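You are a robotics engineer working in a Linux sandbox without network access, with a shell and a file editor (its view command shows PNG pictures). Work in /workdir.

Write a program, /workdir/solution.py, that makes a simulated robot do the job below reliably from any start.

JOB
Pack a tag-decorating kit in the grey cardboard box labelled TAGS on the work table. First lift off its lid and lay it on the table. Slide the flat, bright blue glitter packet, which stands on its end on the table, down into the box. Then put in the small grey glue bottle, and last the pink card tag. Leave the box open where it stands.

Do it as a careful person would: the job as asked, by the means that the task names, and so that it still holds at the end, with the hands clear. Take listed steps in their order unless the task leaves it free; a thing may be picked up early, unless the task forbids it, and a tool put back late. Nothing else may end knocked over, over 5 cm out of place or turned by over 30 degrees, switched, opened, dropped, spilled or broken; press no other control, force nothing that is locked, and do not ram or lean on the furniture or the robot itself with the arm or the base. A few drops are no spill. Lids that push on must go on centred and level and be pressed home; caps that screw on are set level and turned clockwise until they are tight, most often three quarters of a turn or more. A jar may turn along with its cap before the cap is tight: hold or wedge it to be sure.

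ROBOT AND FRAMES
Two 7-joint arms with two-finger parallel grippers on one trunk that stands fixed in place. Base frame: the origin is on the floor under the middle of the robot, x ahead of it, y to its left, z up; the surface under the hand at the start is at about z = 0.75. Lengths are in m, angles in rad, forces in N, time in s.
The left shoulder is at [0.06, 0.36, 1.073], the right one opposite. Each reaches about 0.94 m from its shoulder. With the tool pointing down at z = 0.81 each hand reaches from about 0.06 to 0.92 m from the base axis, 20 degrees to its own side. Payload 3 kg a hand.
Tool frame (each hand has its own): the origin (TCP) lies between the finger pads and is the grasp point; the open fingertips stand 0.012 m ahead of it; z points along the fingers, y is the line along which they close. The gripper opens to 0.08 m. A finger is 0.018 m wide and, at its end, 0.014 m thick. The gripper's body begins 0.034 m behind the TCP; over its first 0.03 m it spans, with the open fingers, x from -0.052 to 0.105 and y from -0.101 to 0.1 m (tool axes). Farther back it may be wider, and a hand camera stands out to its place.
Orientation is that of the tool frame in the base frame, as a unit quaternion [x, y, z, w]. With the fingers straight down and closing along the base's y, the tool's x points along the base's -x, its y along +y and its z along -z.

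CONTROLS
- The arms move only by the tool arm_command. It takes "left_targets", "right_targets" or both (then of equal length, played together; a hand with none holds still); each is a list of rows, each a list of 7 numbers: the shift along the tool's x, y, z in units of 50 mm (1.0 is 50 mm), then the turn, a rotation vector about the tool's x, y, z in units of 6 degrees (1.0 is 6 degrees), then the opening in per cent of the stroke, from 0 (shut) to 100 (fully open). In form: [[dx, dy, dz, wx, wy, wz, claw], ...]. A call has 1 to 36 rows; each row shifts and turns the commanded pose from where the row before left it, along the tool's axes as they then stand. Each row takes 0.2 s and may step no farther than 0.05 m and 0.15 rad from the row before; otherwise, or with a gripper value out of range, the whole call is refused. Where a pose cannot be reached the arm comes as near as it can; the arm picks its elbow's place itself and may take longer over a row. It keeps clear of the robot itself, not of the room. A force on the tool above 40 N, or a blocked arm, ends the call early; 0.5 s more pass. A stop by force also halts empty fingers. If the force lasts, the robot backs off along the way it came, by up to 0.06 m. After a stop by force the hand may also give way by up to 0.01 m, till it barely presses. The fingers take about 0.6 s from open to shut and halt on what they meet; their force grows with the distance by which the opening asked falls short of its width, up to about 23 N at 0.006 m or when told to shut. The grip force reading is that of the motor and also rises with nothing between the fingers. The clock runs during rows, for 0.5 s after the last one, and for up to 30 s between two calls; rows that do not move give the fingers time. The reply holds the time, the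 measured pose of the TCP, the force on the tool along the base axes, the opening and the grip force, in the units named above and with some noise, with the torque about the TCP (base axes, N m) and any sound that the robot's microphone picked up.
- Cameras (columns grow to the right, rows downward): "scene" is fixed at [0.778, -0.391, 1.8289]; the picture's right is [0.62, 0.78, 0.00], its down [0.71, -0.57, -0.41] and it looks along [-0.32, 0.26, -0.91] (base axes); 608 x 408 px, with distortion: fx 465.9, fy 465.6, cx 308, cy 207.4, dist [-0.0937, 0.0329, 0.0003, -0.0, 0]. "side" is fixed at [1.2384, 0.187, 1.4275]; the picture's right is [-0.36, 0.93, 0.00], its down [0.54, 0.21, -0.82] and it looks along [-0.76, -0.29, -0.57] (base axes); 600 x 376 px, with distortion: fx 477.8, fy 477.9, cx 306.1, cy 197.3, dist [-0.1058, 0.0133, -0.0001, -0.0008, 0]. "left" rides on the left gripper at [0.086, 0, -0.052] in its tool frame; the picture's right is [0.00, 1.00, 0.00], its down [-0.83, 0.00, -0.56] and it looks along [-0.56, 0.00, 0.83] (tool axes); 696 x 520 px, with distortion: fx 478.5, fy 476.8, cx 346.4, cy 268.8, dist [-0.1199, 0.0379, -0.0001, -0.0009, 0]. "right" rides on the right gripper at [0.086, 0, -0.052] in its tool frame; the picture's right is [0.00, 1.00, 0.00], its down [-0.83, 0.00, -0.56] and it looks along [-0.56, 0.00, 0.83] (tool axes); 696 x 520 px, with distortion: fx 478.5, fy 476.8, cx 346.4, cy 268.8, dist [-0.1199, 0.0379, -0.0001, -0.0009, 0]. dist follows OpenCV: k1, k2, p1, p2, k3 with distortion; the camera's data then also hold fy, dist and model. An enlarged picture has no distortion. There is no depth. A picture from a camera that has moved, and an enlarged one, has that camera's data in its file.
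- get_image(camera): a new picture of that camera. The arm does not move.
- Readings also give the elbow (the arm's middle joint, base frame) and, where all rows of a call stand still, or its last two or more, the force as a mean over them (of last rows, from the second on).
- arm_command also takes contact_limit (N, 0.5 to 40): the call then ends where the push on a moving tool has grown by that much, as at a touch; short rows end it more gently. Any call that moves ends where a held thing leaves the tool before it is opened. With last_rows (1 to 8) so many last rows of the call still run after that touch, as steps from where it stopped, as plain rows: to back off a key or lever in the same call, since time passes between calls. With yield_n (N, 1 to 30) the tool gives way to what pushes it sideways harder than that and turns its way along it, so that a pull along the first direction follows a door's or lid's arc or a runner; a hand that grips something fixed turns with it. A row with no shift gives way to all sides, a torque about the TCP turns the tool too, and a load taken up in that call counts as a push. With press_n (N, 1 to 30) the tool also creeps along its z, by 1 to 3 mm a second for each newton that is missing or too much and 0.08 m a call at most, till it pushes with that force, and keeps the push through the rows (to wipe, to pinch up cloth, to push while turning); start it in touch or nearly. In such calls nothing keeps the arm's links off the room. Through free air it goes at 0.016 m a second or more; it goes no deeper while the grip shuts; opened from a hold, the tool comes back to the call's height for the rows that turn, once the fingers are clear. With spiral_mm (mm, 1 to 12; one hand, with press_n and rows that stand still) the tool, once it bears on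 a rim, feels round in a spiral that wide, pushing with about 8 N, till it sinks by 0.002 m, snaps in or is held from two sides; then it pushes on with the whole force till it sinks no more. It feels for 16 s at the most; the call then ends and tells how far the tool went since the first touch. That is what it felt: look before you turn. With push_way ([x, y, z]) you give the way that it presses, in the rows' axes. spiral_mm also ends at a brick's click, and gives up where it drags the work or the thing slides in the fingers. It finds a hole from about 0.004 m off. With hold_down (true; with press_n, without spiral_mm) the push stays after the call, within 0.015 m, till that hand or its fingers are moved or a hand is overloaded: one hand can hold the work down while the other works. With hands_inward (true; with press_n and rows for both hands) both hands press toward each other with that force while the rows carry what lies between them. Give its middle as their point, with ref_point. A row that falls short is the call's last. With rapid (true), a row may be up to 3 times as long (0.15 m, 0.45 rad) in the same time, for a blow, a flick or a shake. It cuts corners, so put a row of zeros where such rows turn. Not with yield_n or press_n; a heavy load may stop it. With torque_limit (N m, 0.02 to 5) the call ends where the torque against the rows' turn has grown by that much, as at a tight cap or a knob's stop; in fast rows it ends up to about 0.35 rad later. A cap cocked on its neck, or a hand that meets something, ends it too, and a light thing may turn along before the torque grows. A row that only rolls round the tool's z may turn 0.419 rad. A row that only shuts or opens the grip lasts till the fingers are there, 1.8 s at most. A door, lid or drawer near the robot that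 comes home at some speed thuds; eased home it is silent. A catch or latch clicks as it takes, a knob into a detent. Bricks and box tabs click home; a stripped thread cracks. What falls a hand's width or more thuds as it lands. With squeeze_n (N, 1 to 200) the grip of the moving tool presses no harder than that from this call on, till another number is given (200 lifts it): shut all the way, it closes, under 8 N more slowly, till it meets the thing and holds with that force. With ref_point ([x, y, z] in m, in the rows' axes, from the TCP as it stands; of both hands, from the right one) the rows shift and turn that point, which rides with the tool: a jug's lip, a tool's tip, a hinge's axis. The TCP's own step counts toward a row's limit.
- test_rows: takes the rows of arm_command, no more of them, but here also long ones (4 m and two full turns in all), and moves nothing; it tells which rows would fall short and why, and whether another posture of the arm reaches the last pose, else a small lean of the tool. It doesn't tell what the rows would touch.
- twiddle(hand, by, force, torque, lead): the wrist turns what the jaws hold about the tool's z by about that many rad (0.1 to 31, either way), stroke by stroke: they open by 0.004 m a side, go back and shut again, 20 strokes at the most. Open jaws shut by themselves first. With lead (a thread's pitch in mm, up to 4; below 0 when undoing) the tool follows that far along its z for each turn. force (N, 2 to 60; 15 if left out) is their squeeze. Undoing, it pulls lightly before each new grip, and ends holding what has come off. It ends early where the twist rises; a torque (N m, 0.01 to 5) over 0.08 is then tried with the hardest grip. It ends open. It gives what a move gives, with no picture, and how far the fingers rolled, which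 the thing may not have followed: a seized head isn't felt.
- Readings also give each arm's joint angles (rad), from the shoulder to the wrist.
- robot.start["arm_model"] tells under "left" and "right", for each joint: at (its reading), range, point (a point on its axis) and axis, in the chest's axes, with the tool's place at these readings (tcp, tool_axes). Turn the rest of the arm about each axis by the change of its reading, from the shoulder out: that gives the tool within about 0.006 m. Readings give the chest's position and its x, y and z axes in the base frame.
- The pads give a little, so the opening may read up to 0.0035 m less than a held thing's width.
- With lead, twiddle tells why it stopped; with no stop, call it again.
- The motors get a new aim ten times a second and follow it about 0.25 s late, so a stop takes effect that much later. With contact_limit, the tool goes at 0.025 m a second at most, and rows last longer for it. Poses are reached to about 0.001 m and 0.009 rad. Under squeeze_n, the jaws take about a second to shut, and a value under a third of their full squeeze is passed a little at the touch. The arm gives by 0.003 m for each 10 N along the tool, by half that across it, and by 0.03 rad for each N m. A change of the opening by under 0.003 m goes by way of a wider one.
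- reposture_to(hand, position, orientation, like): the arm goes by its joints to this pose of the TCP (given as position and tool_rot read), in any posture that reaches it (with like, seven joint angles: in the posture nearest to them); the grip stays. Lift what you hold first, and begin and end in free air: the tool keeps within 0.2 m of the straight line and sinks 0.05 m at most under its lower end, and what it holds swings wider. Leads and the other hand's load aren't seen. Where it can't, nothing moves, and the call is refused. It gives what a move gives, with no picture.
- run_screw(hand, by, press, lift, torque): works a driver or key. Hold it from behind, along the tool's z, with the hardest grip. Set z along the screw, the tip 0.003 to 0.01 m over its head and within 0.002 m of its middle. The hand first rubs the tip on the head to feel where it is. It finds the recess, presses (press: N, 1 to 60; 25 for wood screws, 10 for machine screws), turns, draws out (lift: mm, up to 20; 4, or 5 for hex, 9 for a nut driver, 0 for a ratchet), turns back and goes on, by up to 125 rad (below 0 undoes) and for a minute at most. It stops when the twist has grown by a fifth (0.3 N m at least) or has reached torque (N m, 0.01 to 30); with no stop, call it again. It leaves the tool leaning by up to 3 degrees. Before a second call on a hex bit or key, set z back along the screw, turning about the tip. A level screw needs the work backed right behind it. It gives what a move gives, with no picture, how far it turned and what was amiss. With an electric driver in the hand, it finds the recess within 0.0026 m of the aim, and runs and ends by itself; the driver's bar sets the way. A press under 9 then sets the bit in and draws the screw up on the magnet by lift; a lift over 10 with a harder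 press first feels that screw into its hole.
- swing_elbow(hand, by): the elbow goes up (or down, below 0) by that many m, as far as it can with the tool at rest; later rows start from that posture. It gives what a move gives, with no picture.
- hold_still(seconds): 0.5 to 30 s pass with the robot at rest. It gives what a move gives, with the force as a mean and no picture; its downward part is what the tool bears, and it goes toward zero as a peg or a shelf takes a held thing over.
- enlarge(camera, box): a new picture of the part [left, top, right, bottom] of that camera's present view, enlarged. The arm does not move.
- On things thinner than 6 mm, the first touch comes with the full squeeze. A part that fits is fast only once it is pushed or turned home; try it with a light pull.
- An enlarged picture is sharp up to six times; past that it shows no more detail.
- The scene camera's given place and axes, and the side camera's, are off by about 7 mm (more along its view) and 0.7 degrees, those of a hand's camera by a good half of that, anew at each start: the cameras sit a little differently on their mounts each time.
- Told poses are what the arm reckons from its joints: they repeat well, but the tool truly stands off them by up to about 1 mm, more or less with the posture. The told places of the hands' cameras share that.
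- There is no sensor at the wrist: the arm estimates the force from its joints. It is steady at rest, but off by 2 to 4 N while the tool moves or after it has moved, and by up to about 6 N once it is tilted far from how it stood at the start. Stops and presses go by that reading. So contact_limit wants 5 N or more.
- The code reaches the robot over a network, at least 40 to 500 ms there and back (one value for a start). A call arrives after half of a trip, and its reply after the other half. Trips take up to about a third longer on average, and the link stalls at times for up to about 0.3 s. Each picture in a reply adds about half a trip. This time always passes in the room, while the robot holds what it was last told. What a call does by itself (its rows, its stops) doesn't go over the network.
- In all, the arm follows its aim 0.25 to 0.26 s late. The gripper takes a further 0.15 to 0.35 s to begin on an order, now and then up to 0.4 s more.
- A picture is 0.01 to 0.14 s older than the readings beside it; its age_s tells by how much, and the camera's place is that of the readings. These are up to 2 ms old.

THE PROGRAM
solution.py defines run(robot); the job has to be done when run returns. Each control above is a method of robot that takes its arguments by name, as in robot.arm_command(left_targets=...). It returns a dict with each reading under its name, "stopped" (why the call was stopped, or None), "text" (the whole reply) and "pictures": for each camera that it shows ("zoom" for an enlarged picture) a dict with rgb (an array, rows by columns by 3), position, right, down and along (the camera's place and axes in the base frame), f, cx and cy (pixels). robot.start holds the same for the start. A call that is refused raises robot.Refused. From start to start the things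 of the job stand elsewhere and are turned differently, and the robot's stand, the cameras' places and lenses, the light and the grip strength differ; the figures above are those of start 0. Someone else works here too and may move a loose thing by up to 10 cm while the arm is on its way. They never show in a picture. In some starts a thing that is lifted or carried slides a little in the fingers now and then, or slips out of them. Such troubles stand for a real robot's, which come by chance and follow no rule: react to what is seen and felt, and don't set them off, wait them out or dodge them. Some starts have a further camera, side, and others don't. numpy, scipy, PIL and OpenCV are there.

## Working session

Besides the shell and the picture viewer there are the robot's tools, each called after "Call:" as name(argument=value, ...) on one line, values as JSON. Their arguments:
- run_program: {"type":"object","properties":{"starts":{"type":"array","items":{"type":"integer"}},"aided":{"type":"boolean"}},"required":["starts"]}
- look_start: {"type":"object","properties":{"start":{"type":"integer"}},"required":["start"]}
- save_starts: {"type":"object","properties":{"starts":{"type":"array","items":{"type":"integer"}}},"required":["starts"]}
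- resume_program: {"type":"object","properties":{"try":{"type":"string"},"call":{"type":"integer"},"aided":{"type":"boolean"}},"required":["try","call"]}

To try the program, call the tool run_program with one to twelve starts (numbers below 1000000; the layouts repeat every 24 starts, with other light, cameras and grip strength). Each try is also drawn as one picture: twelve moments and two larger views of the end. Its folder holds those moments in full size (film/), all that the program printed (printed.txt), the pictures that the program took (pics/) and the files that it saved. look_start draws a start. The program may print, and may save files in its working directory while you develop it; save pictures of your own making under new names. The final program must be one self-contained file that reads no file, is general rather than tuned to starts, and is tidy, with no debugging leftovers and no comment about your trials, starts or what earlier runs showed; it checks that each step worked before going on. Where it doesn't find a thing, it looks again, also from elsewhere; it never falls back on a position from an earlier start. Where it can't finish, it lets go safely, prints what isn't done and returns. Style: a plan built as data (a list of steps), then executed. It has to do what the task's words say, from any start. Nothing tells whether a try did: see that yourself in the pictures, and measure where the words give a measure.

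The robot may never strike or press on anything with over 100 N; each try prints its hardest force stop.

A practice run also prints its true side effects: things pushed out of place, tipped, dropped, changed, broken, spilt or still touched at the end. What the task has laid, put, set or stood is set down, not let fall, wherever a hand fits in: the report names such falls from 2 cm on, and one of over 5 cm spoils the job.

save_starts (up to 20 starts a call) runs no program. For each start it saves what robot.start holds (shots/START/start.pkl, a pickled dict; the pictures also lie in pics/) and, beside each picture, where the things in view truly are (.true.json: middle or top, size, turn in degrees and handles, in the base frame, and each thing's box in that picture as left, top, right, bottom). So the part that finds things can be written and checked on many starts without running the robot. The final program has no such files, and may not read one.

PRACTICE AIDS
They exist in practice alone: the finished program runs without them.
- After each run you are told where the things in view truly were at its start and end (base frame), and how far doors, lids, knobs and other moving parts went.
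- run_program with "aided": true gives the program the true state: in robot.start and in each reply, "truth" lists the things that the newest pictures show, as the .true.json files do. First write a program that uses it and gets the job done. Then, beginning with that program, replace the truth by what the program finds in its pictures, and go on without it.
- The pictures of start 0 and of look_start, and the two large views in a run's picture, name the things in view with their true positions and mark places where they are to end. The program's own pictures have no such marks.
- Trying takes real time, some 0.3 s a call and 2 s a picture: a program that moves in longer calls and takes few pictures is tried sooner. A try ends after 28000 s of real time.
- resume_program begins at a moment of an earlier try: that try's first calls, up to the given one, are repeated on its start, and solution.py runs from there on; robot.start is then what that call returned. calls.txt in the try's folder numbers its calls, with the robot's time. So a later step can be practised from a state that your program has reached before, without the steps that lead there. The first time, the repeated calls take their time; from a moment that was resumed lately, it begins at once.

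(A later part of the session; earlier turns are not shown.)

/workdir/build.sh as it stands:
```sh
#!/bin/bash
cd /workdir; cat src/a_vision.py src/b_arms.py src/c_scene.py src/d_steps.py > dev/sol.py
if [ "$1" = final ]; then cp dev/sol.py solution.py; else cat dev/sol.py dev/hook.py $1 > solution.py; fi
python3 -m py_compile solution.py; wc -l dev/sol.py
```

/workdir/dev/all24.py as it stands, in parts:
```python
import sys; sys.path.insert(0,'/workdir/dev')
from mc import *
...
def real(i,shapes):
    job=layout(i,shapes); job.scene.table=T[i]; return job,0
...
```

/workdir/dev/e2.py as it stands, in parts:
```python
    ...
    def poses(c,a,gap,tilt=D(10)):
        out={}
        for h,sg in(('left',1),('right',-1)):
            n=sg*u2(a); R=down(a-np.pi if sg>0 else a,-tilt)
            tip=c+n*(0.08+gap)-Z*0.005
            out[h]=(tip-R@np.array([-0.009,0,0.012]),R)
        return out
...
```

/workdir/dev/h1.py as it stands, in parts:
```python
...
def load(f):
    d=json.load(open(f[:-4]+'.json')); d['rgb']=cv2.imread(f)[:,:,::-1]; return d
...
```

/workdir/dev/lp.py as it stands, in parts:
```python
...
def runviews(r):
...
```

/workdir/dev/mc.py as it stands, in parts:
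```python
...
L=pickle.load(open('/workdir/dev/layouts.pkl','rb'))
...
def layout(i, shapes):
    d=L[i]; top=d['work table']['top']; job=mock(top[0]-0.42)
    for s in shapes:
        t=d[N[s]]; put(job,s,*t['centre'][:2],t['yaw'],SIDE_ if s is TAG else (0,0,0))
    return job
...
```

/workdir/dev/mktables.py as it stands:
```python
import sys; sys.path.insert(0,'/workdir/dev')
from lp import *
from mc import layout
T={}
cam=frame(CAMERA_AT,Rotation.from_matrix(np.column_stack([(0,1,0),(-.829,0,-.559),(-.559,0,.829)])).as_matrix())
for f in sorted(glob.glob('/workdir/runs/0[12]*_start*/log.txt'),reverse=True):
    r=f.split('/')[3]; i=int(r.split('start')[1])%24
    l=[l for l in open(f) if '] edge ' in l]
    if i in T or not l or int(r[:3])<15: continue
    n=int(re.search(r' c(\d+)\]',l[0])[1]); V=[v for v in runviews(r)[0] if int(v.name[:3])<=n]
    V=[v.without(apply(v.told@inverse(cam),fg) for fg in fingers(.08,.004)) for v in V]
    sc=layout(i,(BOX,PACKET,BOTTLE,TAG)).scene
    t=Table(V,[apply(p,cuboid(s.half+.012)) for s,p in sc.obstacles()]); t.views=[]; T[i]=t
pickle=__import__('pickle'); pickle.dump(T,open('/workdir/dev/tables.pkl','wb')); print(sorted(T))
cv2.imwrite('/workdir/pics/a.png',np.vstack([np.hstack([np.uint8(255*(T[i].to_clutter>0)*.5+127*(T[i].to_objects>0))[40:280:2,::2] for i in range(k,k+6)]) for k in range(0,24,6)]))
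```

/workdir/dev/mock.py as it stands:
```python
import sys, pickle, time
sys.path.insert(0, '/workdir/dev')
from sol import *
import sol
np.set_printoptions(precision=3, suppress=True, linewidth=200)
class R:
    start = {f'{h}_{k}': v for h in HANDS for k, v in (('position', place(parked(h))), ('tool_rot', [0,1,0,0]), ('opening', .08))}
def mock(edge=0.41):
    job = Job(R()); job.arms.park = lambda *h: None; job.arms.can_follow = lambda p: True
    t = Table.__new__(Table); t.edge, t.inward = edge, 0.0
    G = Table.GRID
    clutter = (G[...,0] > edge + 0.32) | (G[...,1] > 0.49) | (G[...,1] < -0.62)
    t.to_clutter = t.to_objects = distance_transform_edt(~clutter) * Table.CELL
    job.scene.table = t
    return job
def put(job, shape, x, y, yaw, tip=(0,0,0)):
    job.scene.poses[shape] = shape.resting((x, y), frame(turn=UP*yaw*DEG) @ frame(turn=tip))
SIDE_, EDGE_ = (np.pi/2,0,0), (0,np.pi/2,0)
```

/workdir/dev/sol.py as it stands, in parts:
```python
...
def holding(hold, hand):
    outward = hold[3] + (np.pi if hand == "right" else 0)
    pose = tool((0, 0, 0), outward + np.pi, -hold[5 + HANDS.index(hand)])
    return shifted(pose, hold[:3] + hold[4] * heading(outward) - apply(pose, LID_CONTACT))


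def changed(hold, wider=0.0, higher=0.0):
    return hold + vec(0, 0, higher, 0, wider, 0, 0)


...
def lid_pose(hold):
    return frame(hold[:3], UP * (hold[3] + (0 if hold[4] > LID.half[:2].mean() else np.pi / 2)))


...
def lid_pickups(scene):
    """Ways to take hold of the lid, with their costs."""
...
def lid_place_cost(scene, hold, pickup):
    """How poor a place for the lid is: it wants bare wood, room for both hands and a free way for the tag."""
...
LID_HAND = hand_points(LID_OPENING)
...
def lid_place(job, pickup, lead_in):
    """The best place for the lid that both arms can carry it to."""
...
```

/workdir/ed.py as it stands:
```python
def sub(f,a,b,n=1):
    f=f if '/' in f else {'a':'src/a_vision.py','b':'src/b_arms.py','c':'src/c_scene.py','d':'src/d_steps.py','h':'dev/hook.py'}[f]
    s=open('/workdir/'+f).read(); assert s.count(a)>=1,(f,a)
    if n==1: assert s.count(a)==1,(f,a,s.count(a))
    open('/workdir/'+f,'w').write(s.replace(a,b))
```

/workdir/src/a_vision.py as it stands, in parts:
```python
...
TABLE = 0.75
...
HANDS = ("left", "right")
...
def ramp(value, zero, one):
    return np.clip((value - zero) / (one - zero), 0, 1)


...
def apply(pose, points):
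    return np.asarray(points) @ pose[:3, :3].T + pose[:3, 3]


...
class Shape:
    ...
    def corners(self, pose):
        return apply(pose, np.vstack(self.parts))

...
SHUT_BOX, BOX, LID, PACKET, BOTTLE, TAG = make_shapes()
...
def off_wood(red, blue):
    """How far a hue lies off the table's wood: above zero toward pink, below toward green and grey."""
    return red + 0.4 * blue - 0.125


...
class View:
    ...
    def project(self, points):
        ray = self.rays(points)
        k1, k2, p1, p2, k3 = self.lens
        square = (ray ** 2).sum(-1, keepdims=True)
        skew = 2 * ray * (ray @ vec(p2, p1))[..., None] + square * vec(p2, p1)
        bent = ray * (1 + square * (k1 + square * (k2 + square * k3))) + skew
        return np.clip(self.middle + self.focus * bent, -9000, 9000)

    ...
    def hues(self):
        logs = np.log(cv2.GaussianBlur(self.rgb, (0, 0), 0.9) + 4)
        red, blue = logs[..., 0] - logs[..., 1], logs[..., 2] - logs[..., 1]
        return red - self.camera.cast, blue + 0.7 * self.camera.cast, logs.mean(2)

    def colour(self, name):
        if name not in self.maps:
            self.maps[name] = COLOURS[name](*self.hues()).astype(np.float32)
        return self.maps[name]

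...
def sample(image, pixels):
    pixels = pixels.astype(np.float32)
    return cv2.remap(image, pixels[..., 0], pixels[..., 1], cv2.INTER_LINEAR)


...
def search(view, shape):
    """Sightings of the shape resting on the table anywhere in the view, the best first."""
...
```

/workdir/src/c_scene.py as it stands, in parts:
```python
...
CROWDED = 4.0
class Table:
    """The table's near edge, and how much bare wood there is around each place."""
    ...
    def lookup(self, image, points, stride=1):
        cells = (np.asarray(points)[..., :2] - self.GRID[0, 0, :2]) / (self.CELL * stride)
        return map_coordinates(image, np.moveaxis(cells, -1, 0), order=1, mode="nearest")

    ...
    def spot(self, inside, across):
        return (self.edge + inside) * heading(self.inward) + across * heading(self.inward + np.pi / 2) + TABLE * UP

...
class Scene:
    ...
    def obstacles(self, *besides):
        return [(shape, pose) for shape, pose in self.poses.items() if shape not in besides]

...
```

View /workdir/start0/pics/000_scene.png

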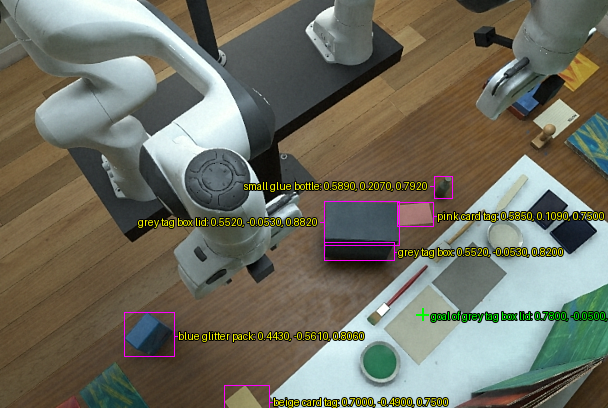

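```bash
cd /workdir && cat > dev/lid24.py <<'E'
import sys; sys.path.insert(0,'/workdir/dev')
from all24 import *
for i in (map(int,sys.argv[1:]) if sys.argv[1:] else range(24)):
    job,top=real(i,(BOX,PACKET,BOTTLE,TAG)); sc=job.scene; sc.poses[SHUT_BOX]=sc.poses.pop(BOX)
    c,pick=min(lid_pickups(sc),key=lambda o:o[0]); t=time.process_time(); goal=lid_place(job,pick,[]); t=time.process_time()-t
    top=L[i]['work table']['top']; edge=top[0]-.42
    P=np.vstack([apply(holding(changed(goal,.012),h),LID_HAND) for h in HANDS]); low=P[P[:,2]<TABLE+.085]
    stamp=np.linalg.norm(low[:,:2]-(edge+.295,top[1]+.595),axis=1).min()
    print(f"{i:2d} edge {edge:.2f} y {top[1]:.2f} goal {(goal[:2]*1000).round()} {np.degrees(goal[3]):.0f} cost {lid_place_cost(sc,goal,pick):.1f} stamp {stamp:.3f} objects {sc.table.lookup(sc.table.to_objects,low).min():.3f} cpu {t:.1f}",flush=True)
E
python3 dev/lid24.py
```

```text
 0 edge 0.36 y -0.05 goal [481. 280.] 60 cost 0.2 stamp 0.089 objects 0.076 cpu 2.7
 1 edge 0.41 y -0.05 goal [529.  78.] 135 cost 1.7 stamp 0.357 objects 0.049 cpu 1.7
 2 edge 0.41 y -0.10 goal [530. 280.] 60 cost 0.3 stamp 0.052 objects 0.026 cpu 2.1
 3 edge 0.41 y -0.05 goal [511. 318.] 90 cost 0.4 stamp 0.115 objects 0.017 cpu 3.4
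 4 edge 0.41 y -0.05 goal [531. 318.] 90 cost 0.6 stamp 0.126 objects 0.049 cpu 1.8
 5 edge 0.41 y -0.05 goal [570. 360.] 60 cost 1.5 stamp 0.035 objects 0.033 cpu 1.9
 6 edge 0.41 y -0.10 goal [651. 220.] 90 cost 0.1 stamp 0.059 objects 0.021 cpu 2.5
 7 edge 0.46 y -0.05 goal [ 720. -100.] 90 cost 10.4 stamp 0.418 objects 0.000 cpu 2.1
 8 edge 0.46 y -0.05 goal [ 578. -323.] 105 cost 0.0 stamp 0.678 objects 0.041 cpu 2.8
 9 edge 0.36 y -0.05 goal [538. 202.] 60 cost 0.0 stamp 0.170 objects 0.097 cpu 2.9
10 edge 0.36 y -0.05 goal [561. 340.] 75 cost 0.2 stamp 0.018 objects 0.010 cpu 1.9
11 edge 0.41 y -0.10 goal [529. -60.] 150 cost 0.3 stamp 0.468 objects 0.064 cpu 2.0
12 edge 0.41 y -0.10 goal [610. 160.] 105 cost 0.2 stamp 0.191 objects 0.028 cpu 2.1
13 edge 0.46 y -0.05 goal [554. -38.] 90 cost 0.2 stamp 0.399 objects 0.145 cpu 2.8
14 edge 0.41 y -0.05 goal [630. 160.] 30 cost 2.7 stamp 0.236 objects 0.015 cpu 1.7
15 edge 0.36 y -0.10 goal [557. 260.] 90 cost 0.1 stamp 0.076 objects 0.023 cpu 2.1
16 edge 0.41 y 0.00 goal [569.  80.] 135 cost 1.0 stamp 0.376 objects 0.015 cpu 2.3
17 edge 0.41 y -0.05 goal [629.  97.] 90 cost 0.1 stamp 0.227 objects 0.035 cpu 3.0
18 edge 0.41 y -0.05 goal [511. 320.] 90 cost 0.4 stamp 0.114 objects 0.015 cpu 2.2
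19 edge 0.36 y 0.00 goal [580. 300.] 90 cost 0.5 stamp 0.087 objects 0.019 cpu 2.5
20 edge 0.36 y -0.05 goal [460. 320.] 90 cost 0.0 stamp 0.115 objects 0.015 cpu 2.7
21 edge 0.41 y -0.10 goal [591. 360.] 30 cost 2.4 stamp 0.008 objects 0.014 cpu 1.3
22 edge 0.46 y -0.05 goal [600. 120.] 135 cost 0.3 stamp 0.316 objects 0.044 cpu 2.3
23 edge 0.41 y -0.10 goal [529. 240.] 105 cost 0.1 stamp 0.141 objects 0.048 cpu 2.8
```

```bash
cd /workdir && cat dev/lp.py && cat > dev/ortho.py <<'E'
import sys; sys.path.insert(0,'/workdir/dev')
from lp import *
r=sys.argv[1]
f=f'/workdir/runs/{r}/log.txt'; l=[l for l in open(f) if '] edge ' in l]
n=int(re.search(r' c(\d+)\]',l[0])[1]); V=[v for v in runviews(r)[0] if int(v.name[:3])<=n]
print([v.name for v in V])
ims=[np.uint8(v.rgb[::2,::2,::-1]) for v in V[:4]]
G=Table.GRID
o=[np.uint8(np.clip(sample(v.rgb,v.project(G)),0,255))[:260,::-1,::-1][:,:348] for v in V[:4]]
cv2.imwrite('/workdir/pics/a.png',np.vstack([np.hstack(ims),np.hstack(o)]))
E
python3 dev/ortho.py 020_start69
```

```text
import sys,json,glob,re,cv2,numpy as np
sys.path.insert(0,'/workdir/dev'); import sol; from sol import *
np.set_printoptions(precision=1,suppress=True,linewidth=200)
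def pic(f):
    d=json.load(open(f[:-4]+'.json')); d['rgb']=cv2.imread(f)[:,:,::-1].copy(); return d
def runviews(r):
    cams={h:Camera() for h in HANDS}; fs=[f for f in sorted(glob.glob(f'/workdir/runs/{r}/pics/*.png')) if '/000_' not in f]
    V=[View(pic(f),cams[f[:-4].split('_')[-1]]) for f in fs]
    for v,f in zip(V,fs): v.name=f.split('/')[-1][:-4]
    for h in HANDS: learn_cast(cams[h],[v for v in V[:4] if v.camera is cams[h]])
    l=[l for l in open(f'/workdir/runs/{r}/log.txt') if '] edge ' in l]
    if l:
        for h,m in zip(HANDS,re.findall(r'array\(\[(.*?)\]\)',l[0])): cams[h].mount=np.array(m.split(','),float)/1000
    return V,cams
['002_left', '003_right', '006_left', '007_right', '011_left', '014_left', '016_left', '020_right', '023_right', '025_right', '028_right']
```

View /workdir/pics/a.png

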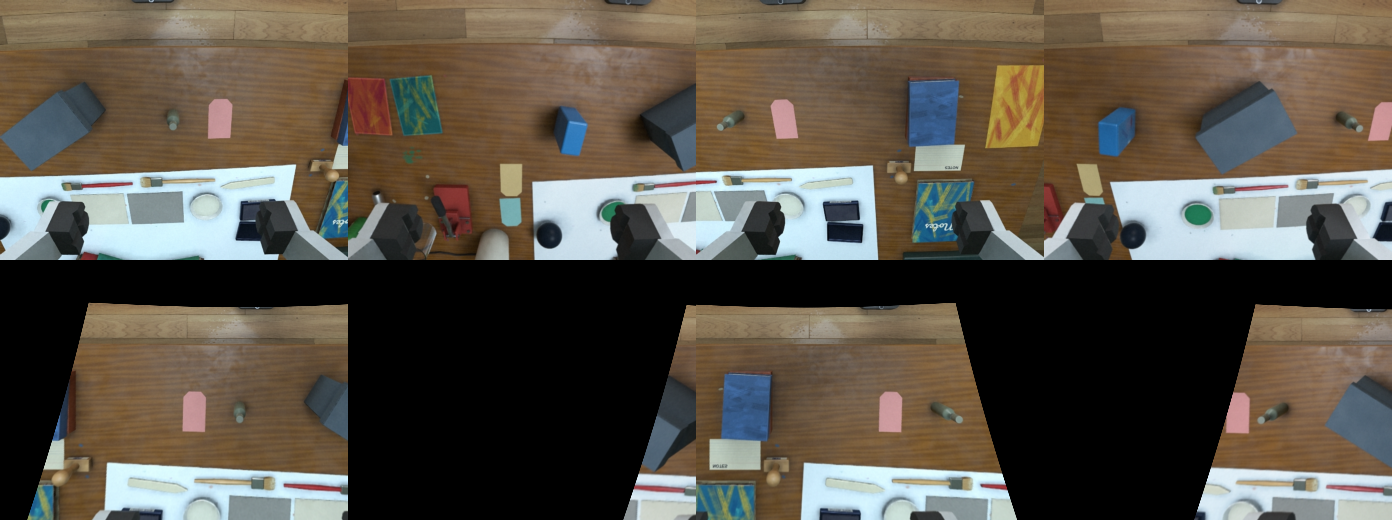

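```bash
cd /workdir && python3 - <<'E'
from ed import sub
sub('c','''            wood = clear & (sample(view.colour("wood"), pixels) > 0.4)
''','''            red, blue, light = (sample(image.astype(np.float32), pixels) for image in view.hues())
            wood = clear & (sample(view.colour("wood"), pixels) > 0.4)
            around = gaussian_filter(light * wood, 16) / (gaussian_filter(1.0 * wood, 16) + 1e-6)
            wood &= light < around + 0.2  # things of paler wood stand out from the table around them
''')
sub('c','''            hue += wood * sample(off_wood(*view.hues()[:2]).astype(np.float32), pixels)
''','''            hue += wood * off_wood(red, blue)
''')
sub('a','from scipy.ndimage import distance_transform_edt, map_coordinates','from scipy.ndimage import distance_transform_edt, gaussian_filter, map_coordinates')
E
cp dev/tables.pkl dev/tables_old.pkl; ./build.sh && python3 dev/mktables.py && python3 - <<'E'
import sys; sys.path.insert(0,'/workdir/dev')
from mc import *
A=pickle.load(open('/workdir/dev/tables.pkl','rb'));B=pickle.load(open('/workdir/dev/tables_old.pkl','rb'))
print([(round((A[i].edge-B[i].edge)*1000,1),round(np.degrees(A[i].inward-B[i].inward),2), round((A[i].edge-L[i]['work table']['top'][0]+.42)*1000)) for i in range(24)])
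E
```

```text
1674 dev/sol.py
[0, 1, 2, 3, 4, 5, 6, 7, 8, 9, 10, 11, 12, 13, 14, 15, 16, 17, 18, 19, 20, 21, 22, 23]
[(np.float64(0.0), np.float64(0.0), 1), (np.float64(-1.0), np.float64(0.0), -2), (np.float64(0.0), np.float64(0.0), 0), (np.float64(0.0), np.float64(0.0), 0), (np.float64(0.0), np.float64(0.0), 0), (np.float64(0.0), np.float64(0.0), 0), (np.float64(0.0), np.float64(0.0), 1), (np.float64(0.0), np.float64(0.0), 0), (np.float64(0.0), np.float64(0.0), -1), (np.float64(0.0), np.float64(0.0), -1), (np.float64(0.0), np.float64(0.0), 1), (np.float64(0.0), np.float64(0.0), -1), (np.float64(0.0), np.float64(0.0), 0), (np.float64(0.0), np.float64(0.0), -6), (np.float64(0.0), np.float64(0.0), 0), (np.float64(0.0), np.float64(0.0), -3), (np.float64(0.0), np.float64(0.0), -1), (np.float64(0.0), np.float64(0.0), -1), (np.float64(0.0), np.float64(0.0), 1), (np.float64(0.0), np.float64(0.0), 0), (np.float64(0.0), np.float64(0.0), 0), (np.float64(-1.0), np.float64(0.0), 0), (np.float64(-1.0), np.float64(0.25), -1), (np.float64(0.0), np.float64(0.0), -1)]
```

View /workdir/pics/a.png

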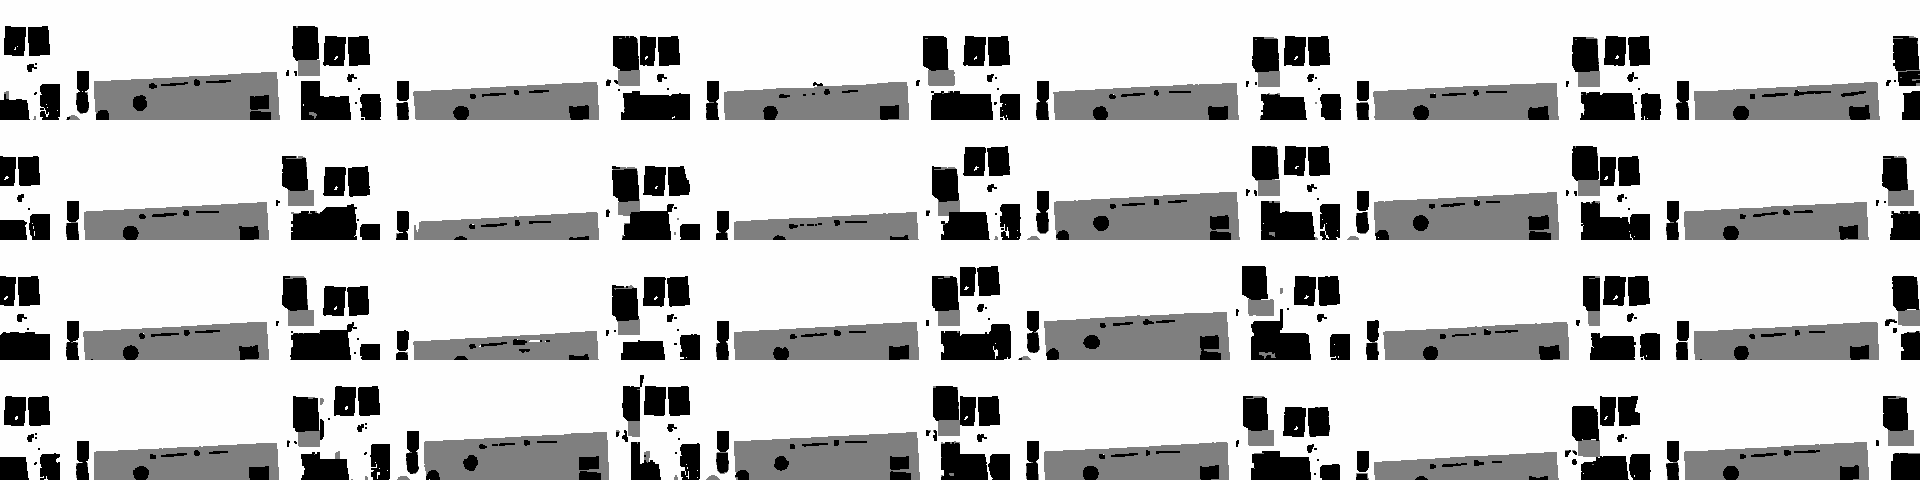

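```bash
cd /workdir && python3 - <<'E'
from ed import sub
sub('c','''        lowest = points[self.lookup(self.to_objects, points) < 0.012, 2].min(initial=np.inf)
        return CROWDED * ramp(lowest - TABLE, 0.11, 0.07)
''','''        near = ramp(self.lookup(self.to_objects, points), 0.04, 0.012)
        return CROWDED * np.max(near * ramp(points[:, 2] - TABLE, 0.11, 0.07))
''')
E
./build.sh && (python3 dev/lid24.py > /tmp/l.txt & python3 dev/all24.py > /tmp/a.txt; wait); paste -d'|' /tmp/l.txt <(sed 's/.*crowd//' /tmp/a.txt)
```

```text
1674 dev/sol.py
 0 edge 0.36 y -0.05 goal [481. 280.] 60 cost 0.2 stamp 0.089 objects 0.076 cpu 3.1| [0. 0.] berth r 0.05: ls! lT ls cpu 0.8
 1 edge 0.41 y -0.05 goal [528.  78.] 135 cost 1.7 stamp 0.357 objects 0.050 cpu 2.2| [0. 0.] berth r 0.30: lT ls cpu 0.4
 2 edge 0.41 y -0.10 goal [530. 260.] 60 cost 0.6 stamp 0.065 objects 0.046 cpu 2.6| [0. 0.] berth r 0.05: lT ls cpu 0.3
 3 edge 0.41 y -0.05 goal [631. 277.] 75 cost 0.6 stamp 0.050 objects 0.036 cpu 2.8| [0.6 0. ] berth r 0.10: rs rs cpu 0.5
 4 edge 0.41 y -0.05 goal [531. 318.] 90 cost 0.6 stamp 0.126 objects 0.049 cpu 1.9| [0. 0.] berth r 0.10: lT ls cpu 0.3
 5 edge 0.41 y -0.05 goal [550. 340.] 45 cost 1.8 stamp 0.064 objects 0.049 cpu 1.6| [0. 0.] berth r 0.10: rT rs ls cpu 0.6
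 6 edge 0.41 y -0.10 goal [631. 220.] 75 cost 0.9 stamp 0.057 objects 0.040 cpu 2.2| [0. 0.] berth r 0.10: ls lT ls cpu 0.6
 7 edge 0.46 y -0.05 goal [ 720. -120.] 90 cost 10.8 stamp 0.438 objects 0.000 cpu 1.6| [4. 0.] berth r 0.10: lT ls ls cpu 0.6
 8 edge 0.46 y -0.05 goal [ 578. -303.] 105 cost 0.0 stamp 0.659 objects 0.049 cpu 2.6| [0. 0.] berth r 0.15: lT ls cpu 0.3
 9 edge 0.36 y -0.05 goal [538. 222.] 75 cost 0.1 stamp 0.149 objects 0.053 cpu 3.1| [0. 0.] berth r 0.05: lT ls cpu 0.5
10 edge 0.36 y -0.05 goal [521. 300.] 60 cost 0.6 stamp 0.052 objects 0.037 cpu 2.3| [0.5 0. ] berth r 0.10: rT rs cpu 0.2
11 edge 0.41 y -0.10 goal [529. -60.] 150 cost 0.3 stamp 0.468 objects 0.064 cpu 2.1| [0. 0.] berth r 0.15: lT ls cpu 0.3
12 edge 0.41 y -0.10 goal [590. 280.] 75 cost 0.4 stamp 0.057 objects 0.039 cpu 2.1| [0.2 0. ] berth r 0.05: lT ls cpu 0.3
13 edge 0.46 y -0.05 goal [554. -38.] 90 cost 0.2 stamp 0.399 objects 0.137 cpu 2.9| [0. 0.] berth r 0.15: lT! ls ls cpu 0.5
14 edge 0.41 y -0.05 goal [ 510. -360.] 150 cost 6.1 stamp 0.796 objects 0.026 cpu 2.1| [0. 2.] berth r 0.15: lT ls cpu 0.2
15 edge 0.36 y -0.10 goal [557. 240.] 90 cost 0.2 stamp 0.083 objects 0.042 cpu 2.3| [0. 0.] berth r 0.10: rT rs rs cpu 0.6
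16 edge 0.41 y 0.00 goal [509. 360.] 60 cost 1.1 stamp 0.081 objects 0.046 cpu 2.4| [0. 0.] berth r 0.10: lT ls rs ls cpu 0.8
17 edge 0.41 y -0.05 goal [610. 137.] 90 cost 0.3 stamp 0.195 objects 0.042 cpu 2.9| [0. 0.] berth r 0.30: lT! ls ls cpu 0.6
18 edge 0.41 y -0.05 goal [531. 300.] 60 cost 0.5 stamp 0.072 objects 0.056 cpu 2.3| [0. 0.] berth r 0.00: ls cpu 0.2
19 edge 0.36 y 0.00 goal [580. 320.] 75 cost 0.6 stamp 0.058 objects 0.044 cpu 2.8| [0. 0.] berth r 0.30: ls ls cpu 0.4
20 edge 0.36 y -0.05 goal [520. 280.] 90 cost 0.0 stamp 0.112 objects 0.055 cpu 3.2| [0. 0.] berth r 0.10: rT rs cpu 0.2
21 edge 0.41 y -0.10 goal [530. 320.] 30 cost 5.8 stamp 0.046 objects 0.026 cpu 1.5| [1.7 0. ] berth r 0.10: ls rs ls cpu 0.7
22 edge 0.46 y -0.05 goal [598. 123.] 135 cost 0.3 stamp 0.315 objects 0.046 cpu 2.5| [0. 0.] berth r 0.30: lT! ls cpu 0.2
23 edge 0.41 y -0.10 goal [529. 240.] 105 cost 0.1 stamp 0.141 objects 0.048 cpu 2.6| [0. 0.] berth r 0.05: ls cpu 0.3
```

```bash
cd /workdir && python3 - <<'E'
import sys; sys.path.insert(0,'/workdir/dev')
from all24 import *
ims=[]
for i in (7,14,21):
    job,top=real(i,(BOX,PACKET,BOTTLE,TAG)); sc=job.scene; sc.poses[SHUT_BOX]=sc.poses.pop(BOX)
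    c,pick=min(lid_pickups(sc),key=lambda o:o[0]); goal=lid_place(job,pick,[])
    t=sc.table; im=np.uint8(127*(t.to_clutter>0)+127*(t.to_objects>0)); im=cv2.cvtColor(im,cv2.COLOR_GRAY2BGR)
    px=lambda P: ((P[:,:2]-t.GRID[0,0,:2])/t.CELL)[:,::-1].round().astype(np.int32)
    cv2.line(im,*map(tuple,px(np.array([t.spot(0,-1),t.spot(0,1)]))),(0,128,255))
    for s,p in sc.obstacles(): cv2.fillPoly(im,[cv2.convexHull(px(s.corners(p)))],(255,100,0))
    cv2.fillPoly(im,[cv2.convexHull(px(LID.corners(lid_pose(goal))))],(0,180,0))
    for h in HANDS:
        P=apply(holding(changed(goal,.012),h),LID_HAND)
        for q,z in zip(px(P),P[:,2]-TABLE):
            if z<.085: cv2.circle(im,tuple(q),1,(0,0,255) if z<.035 else (200,150,255),-1)
    print(i,P[:,2].min()-TABLE)
    ims.append(im[60:300])
cv2.imwrite('pics/a.png',np.vstack(ims))
E
```

```text
7 0.004974168609688467
14 0.004974168609688467
21 0.004974168609688467
```

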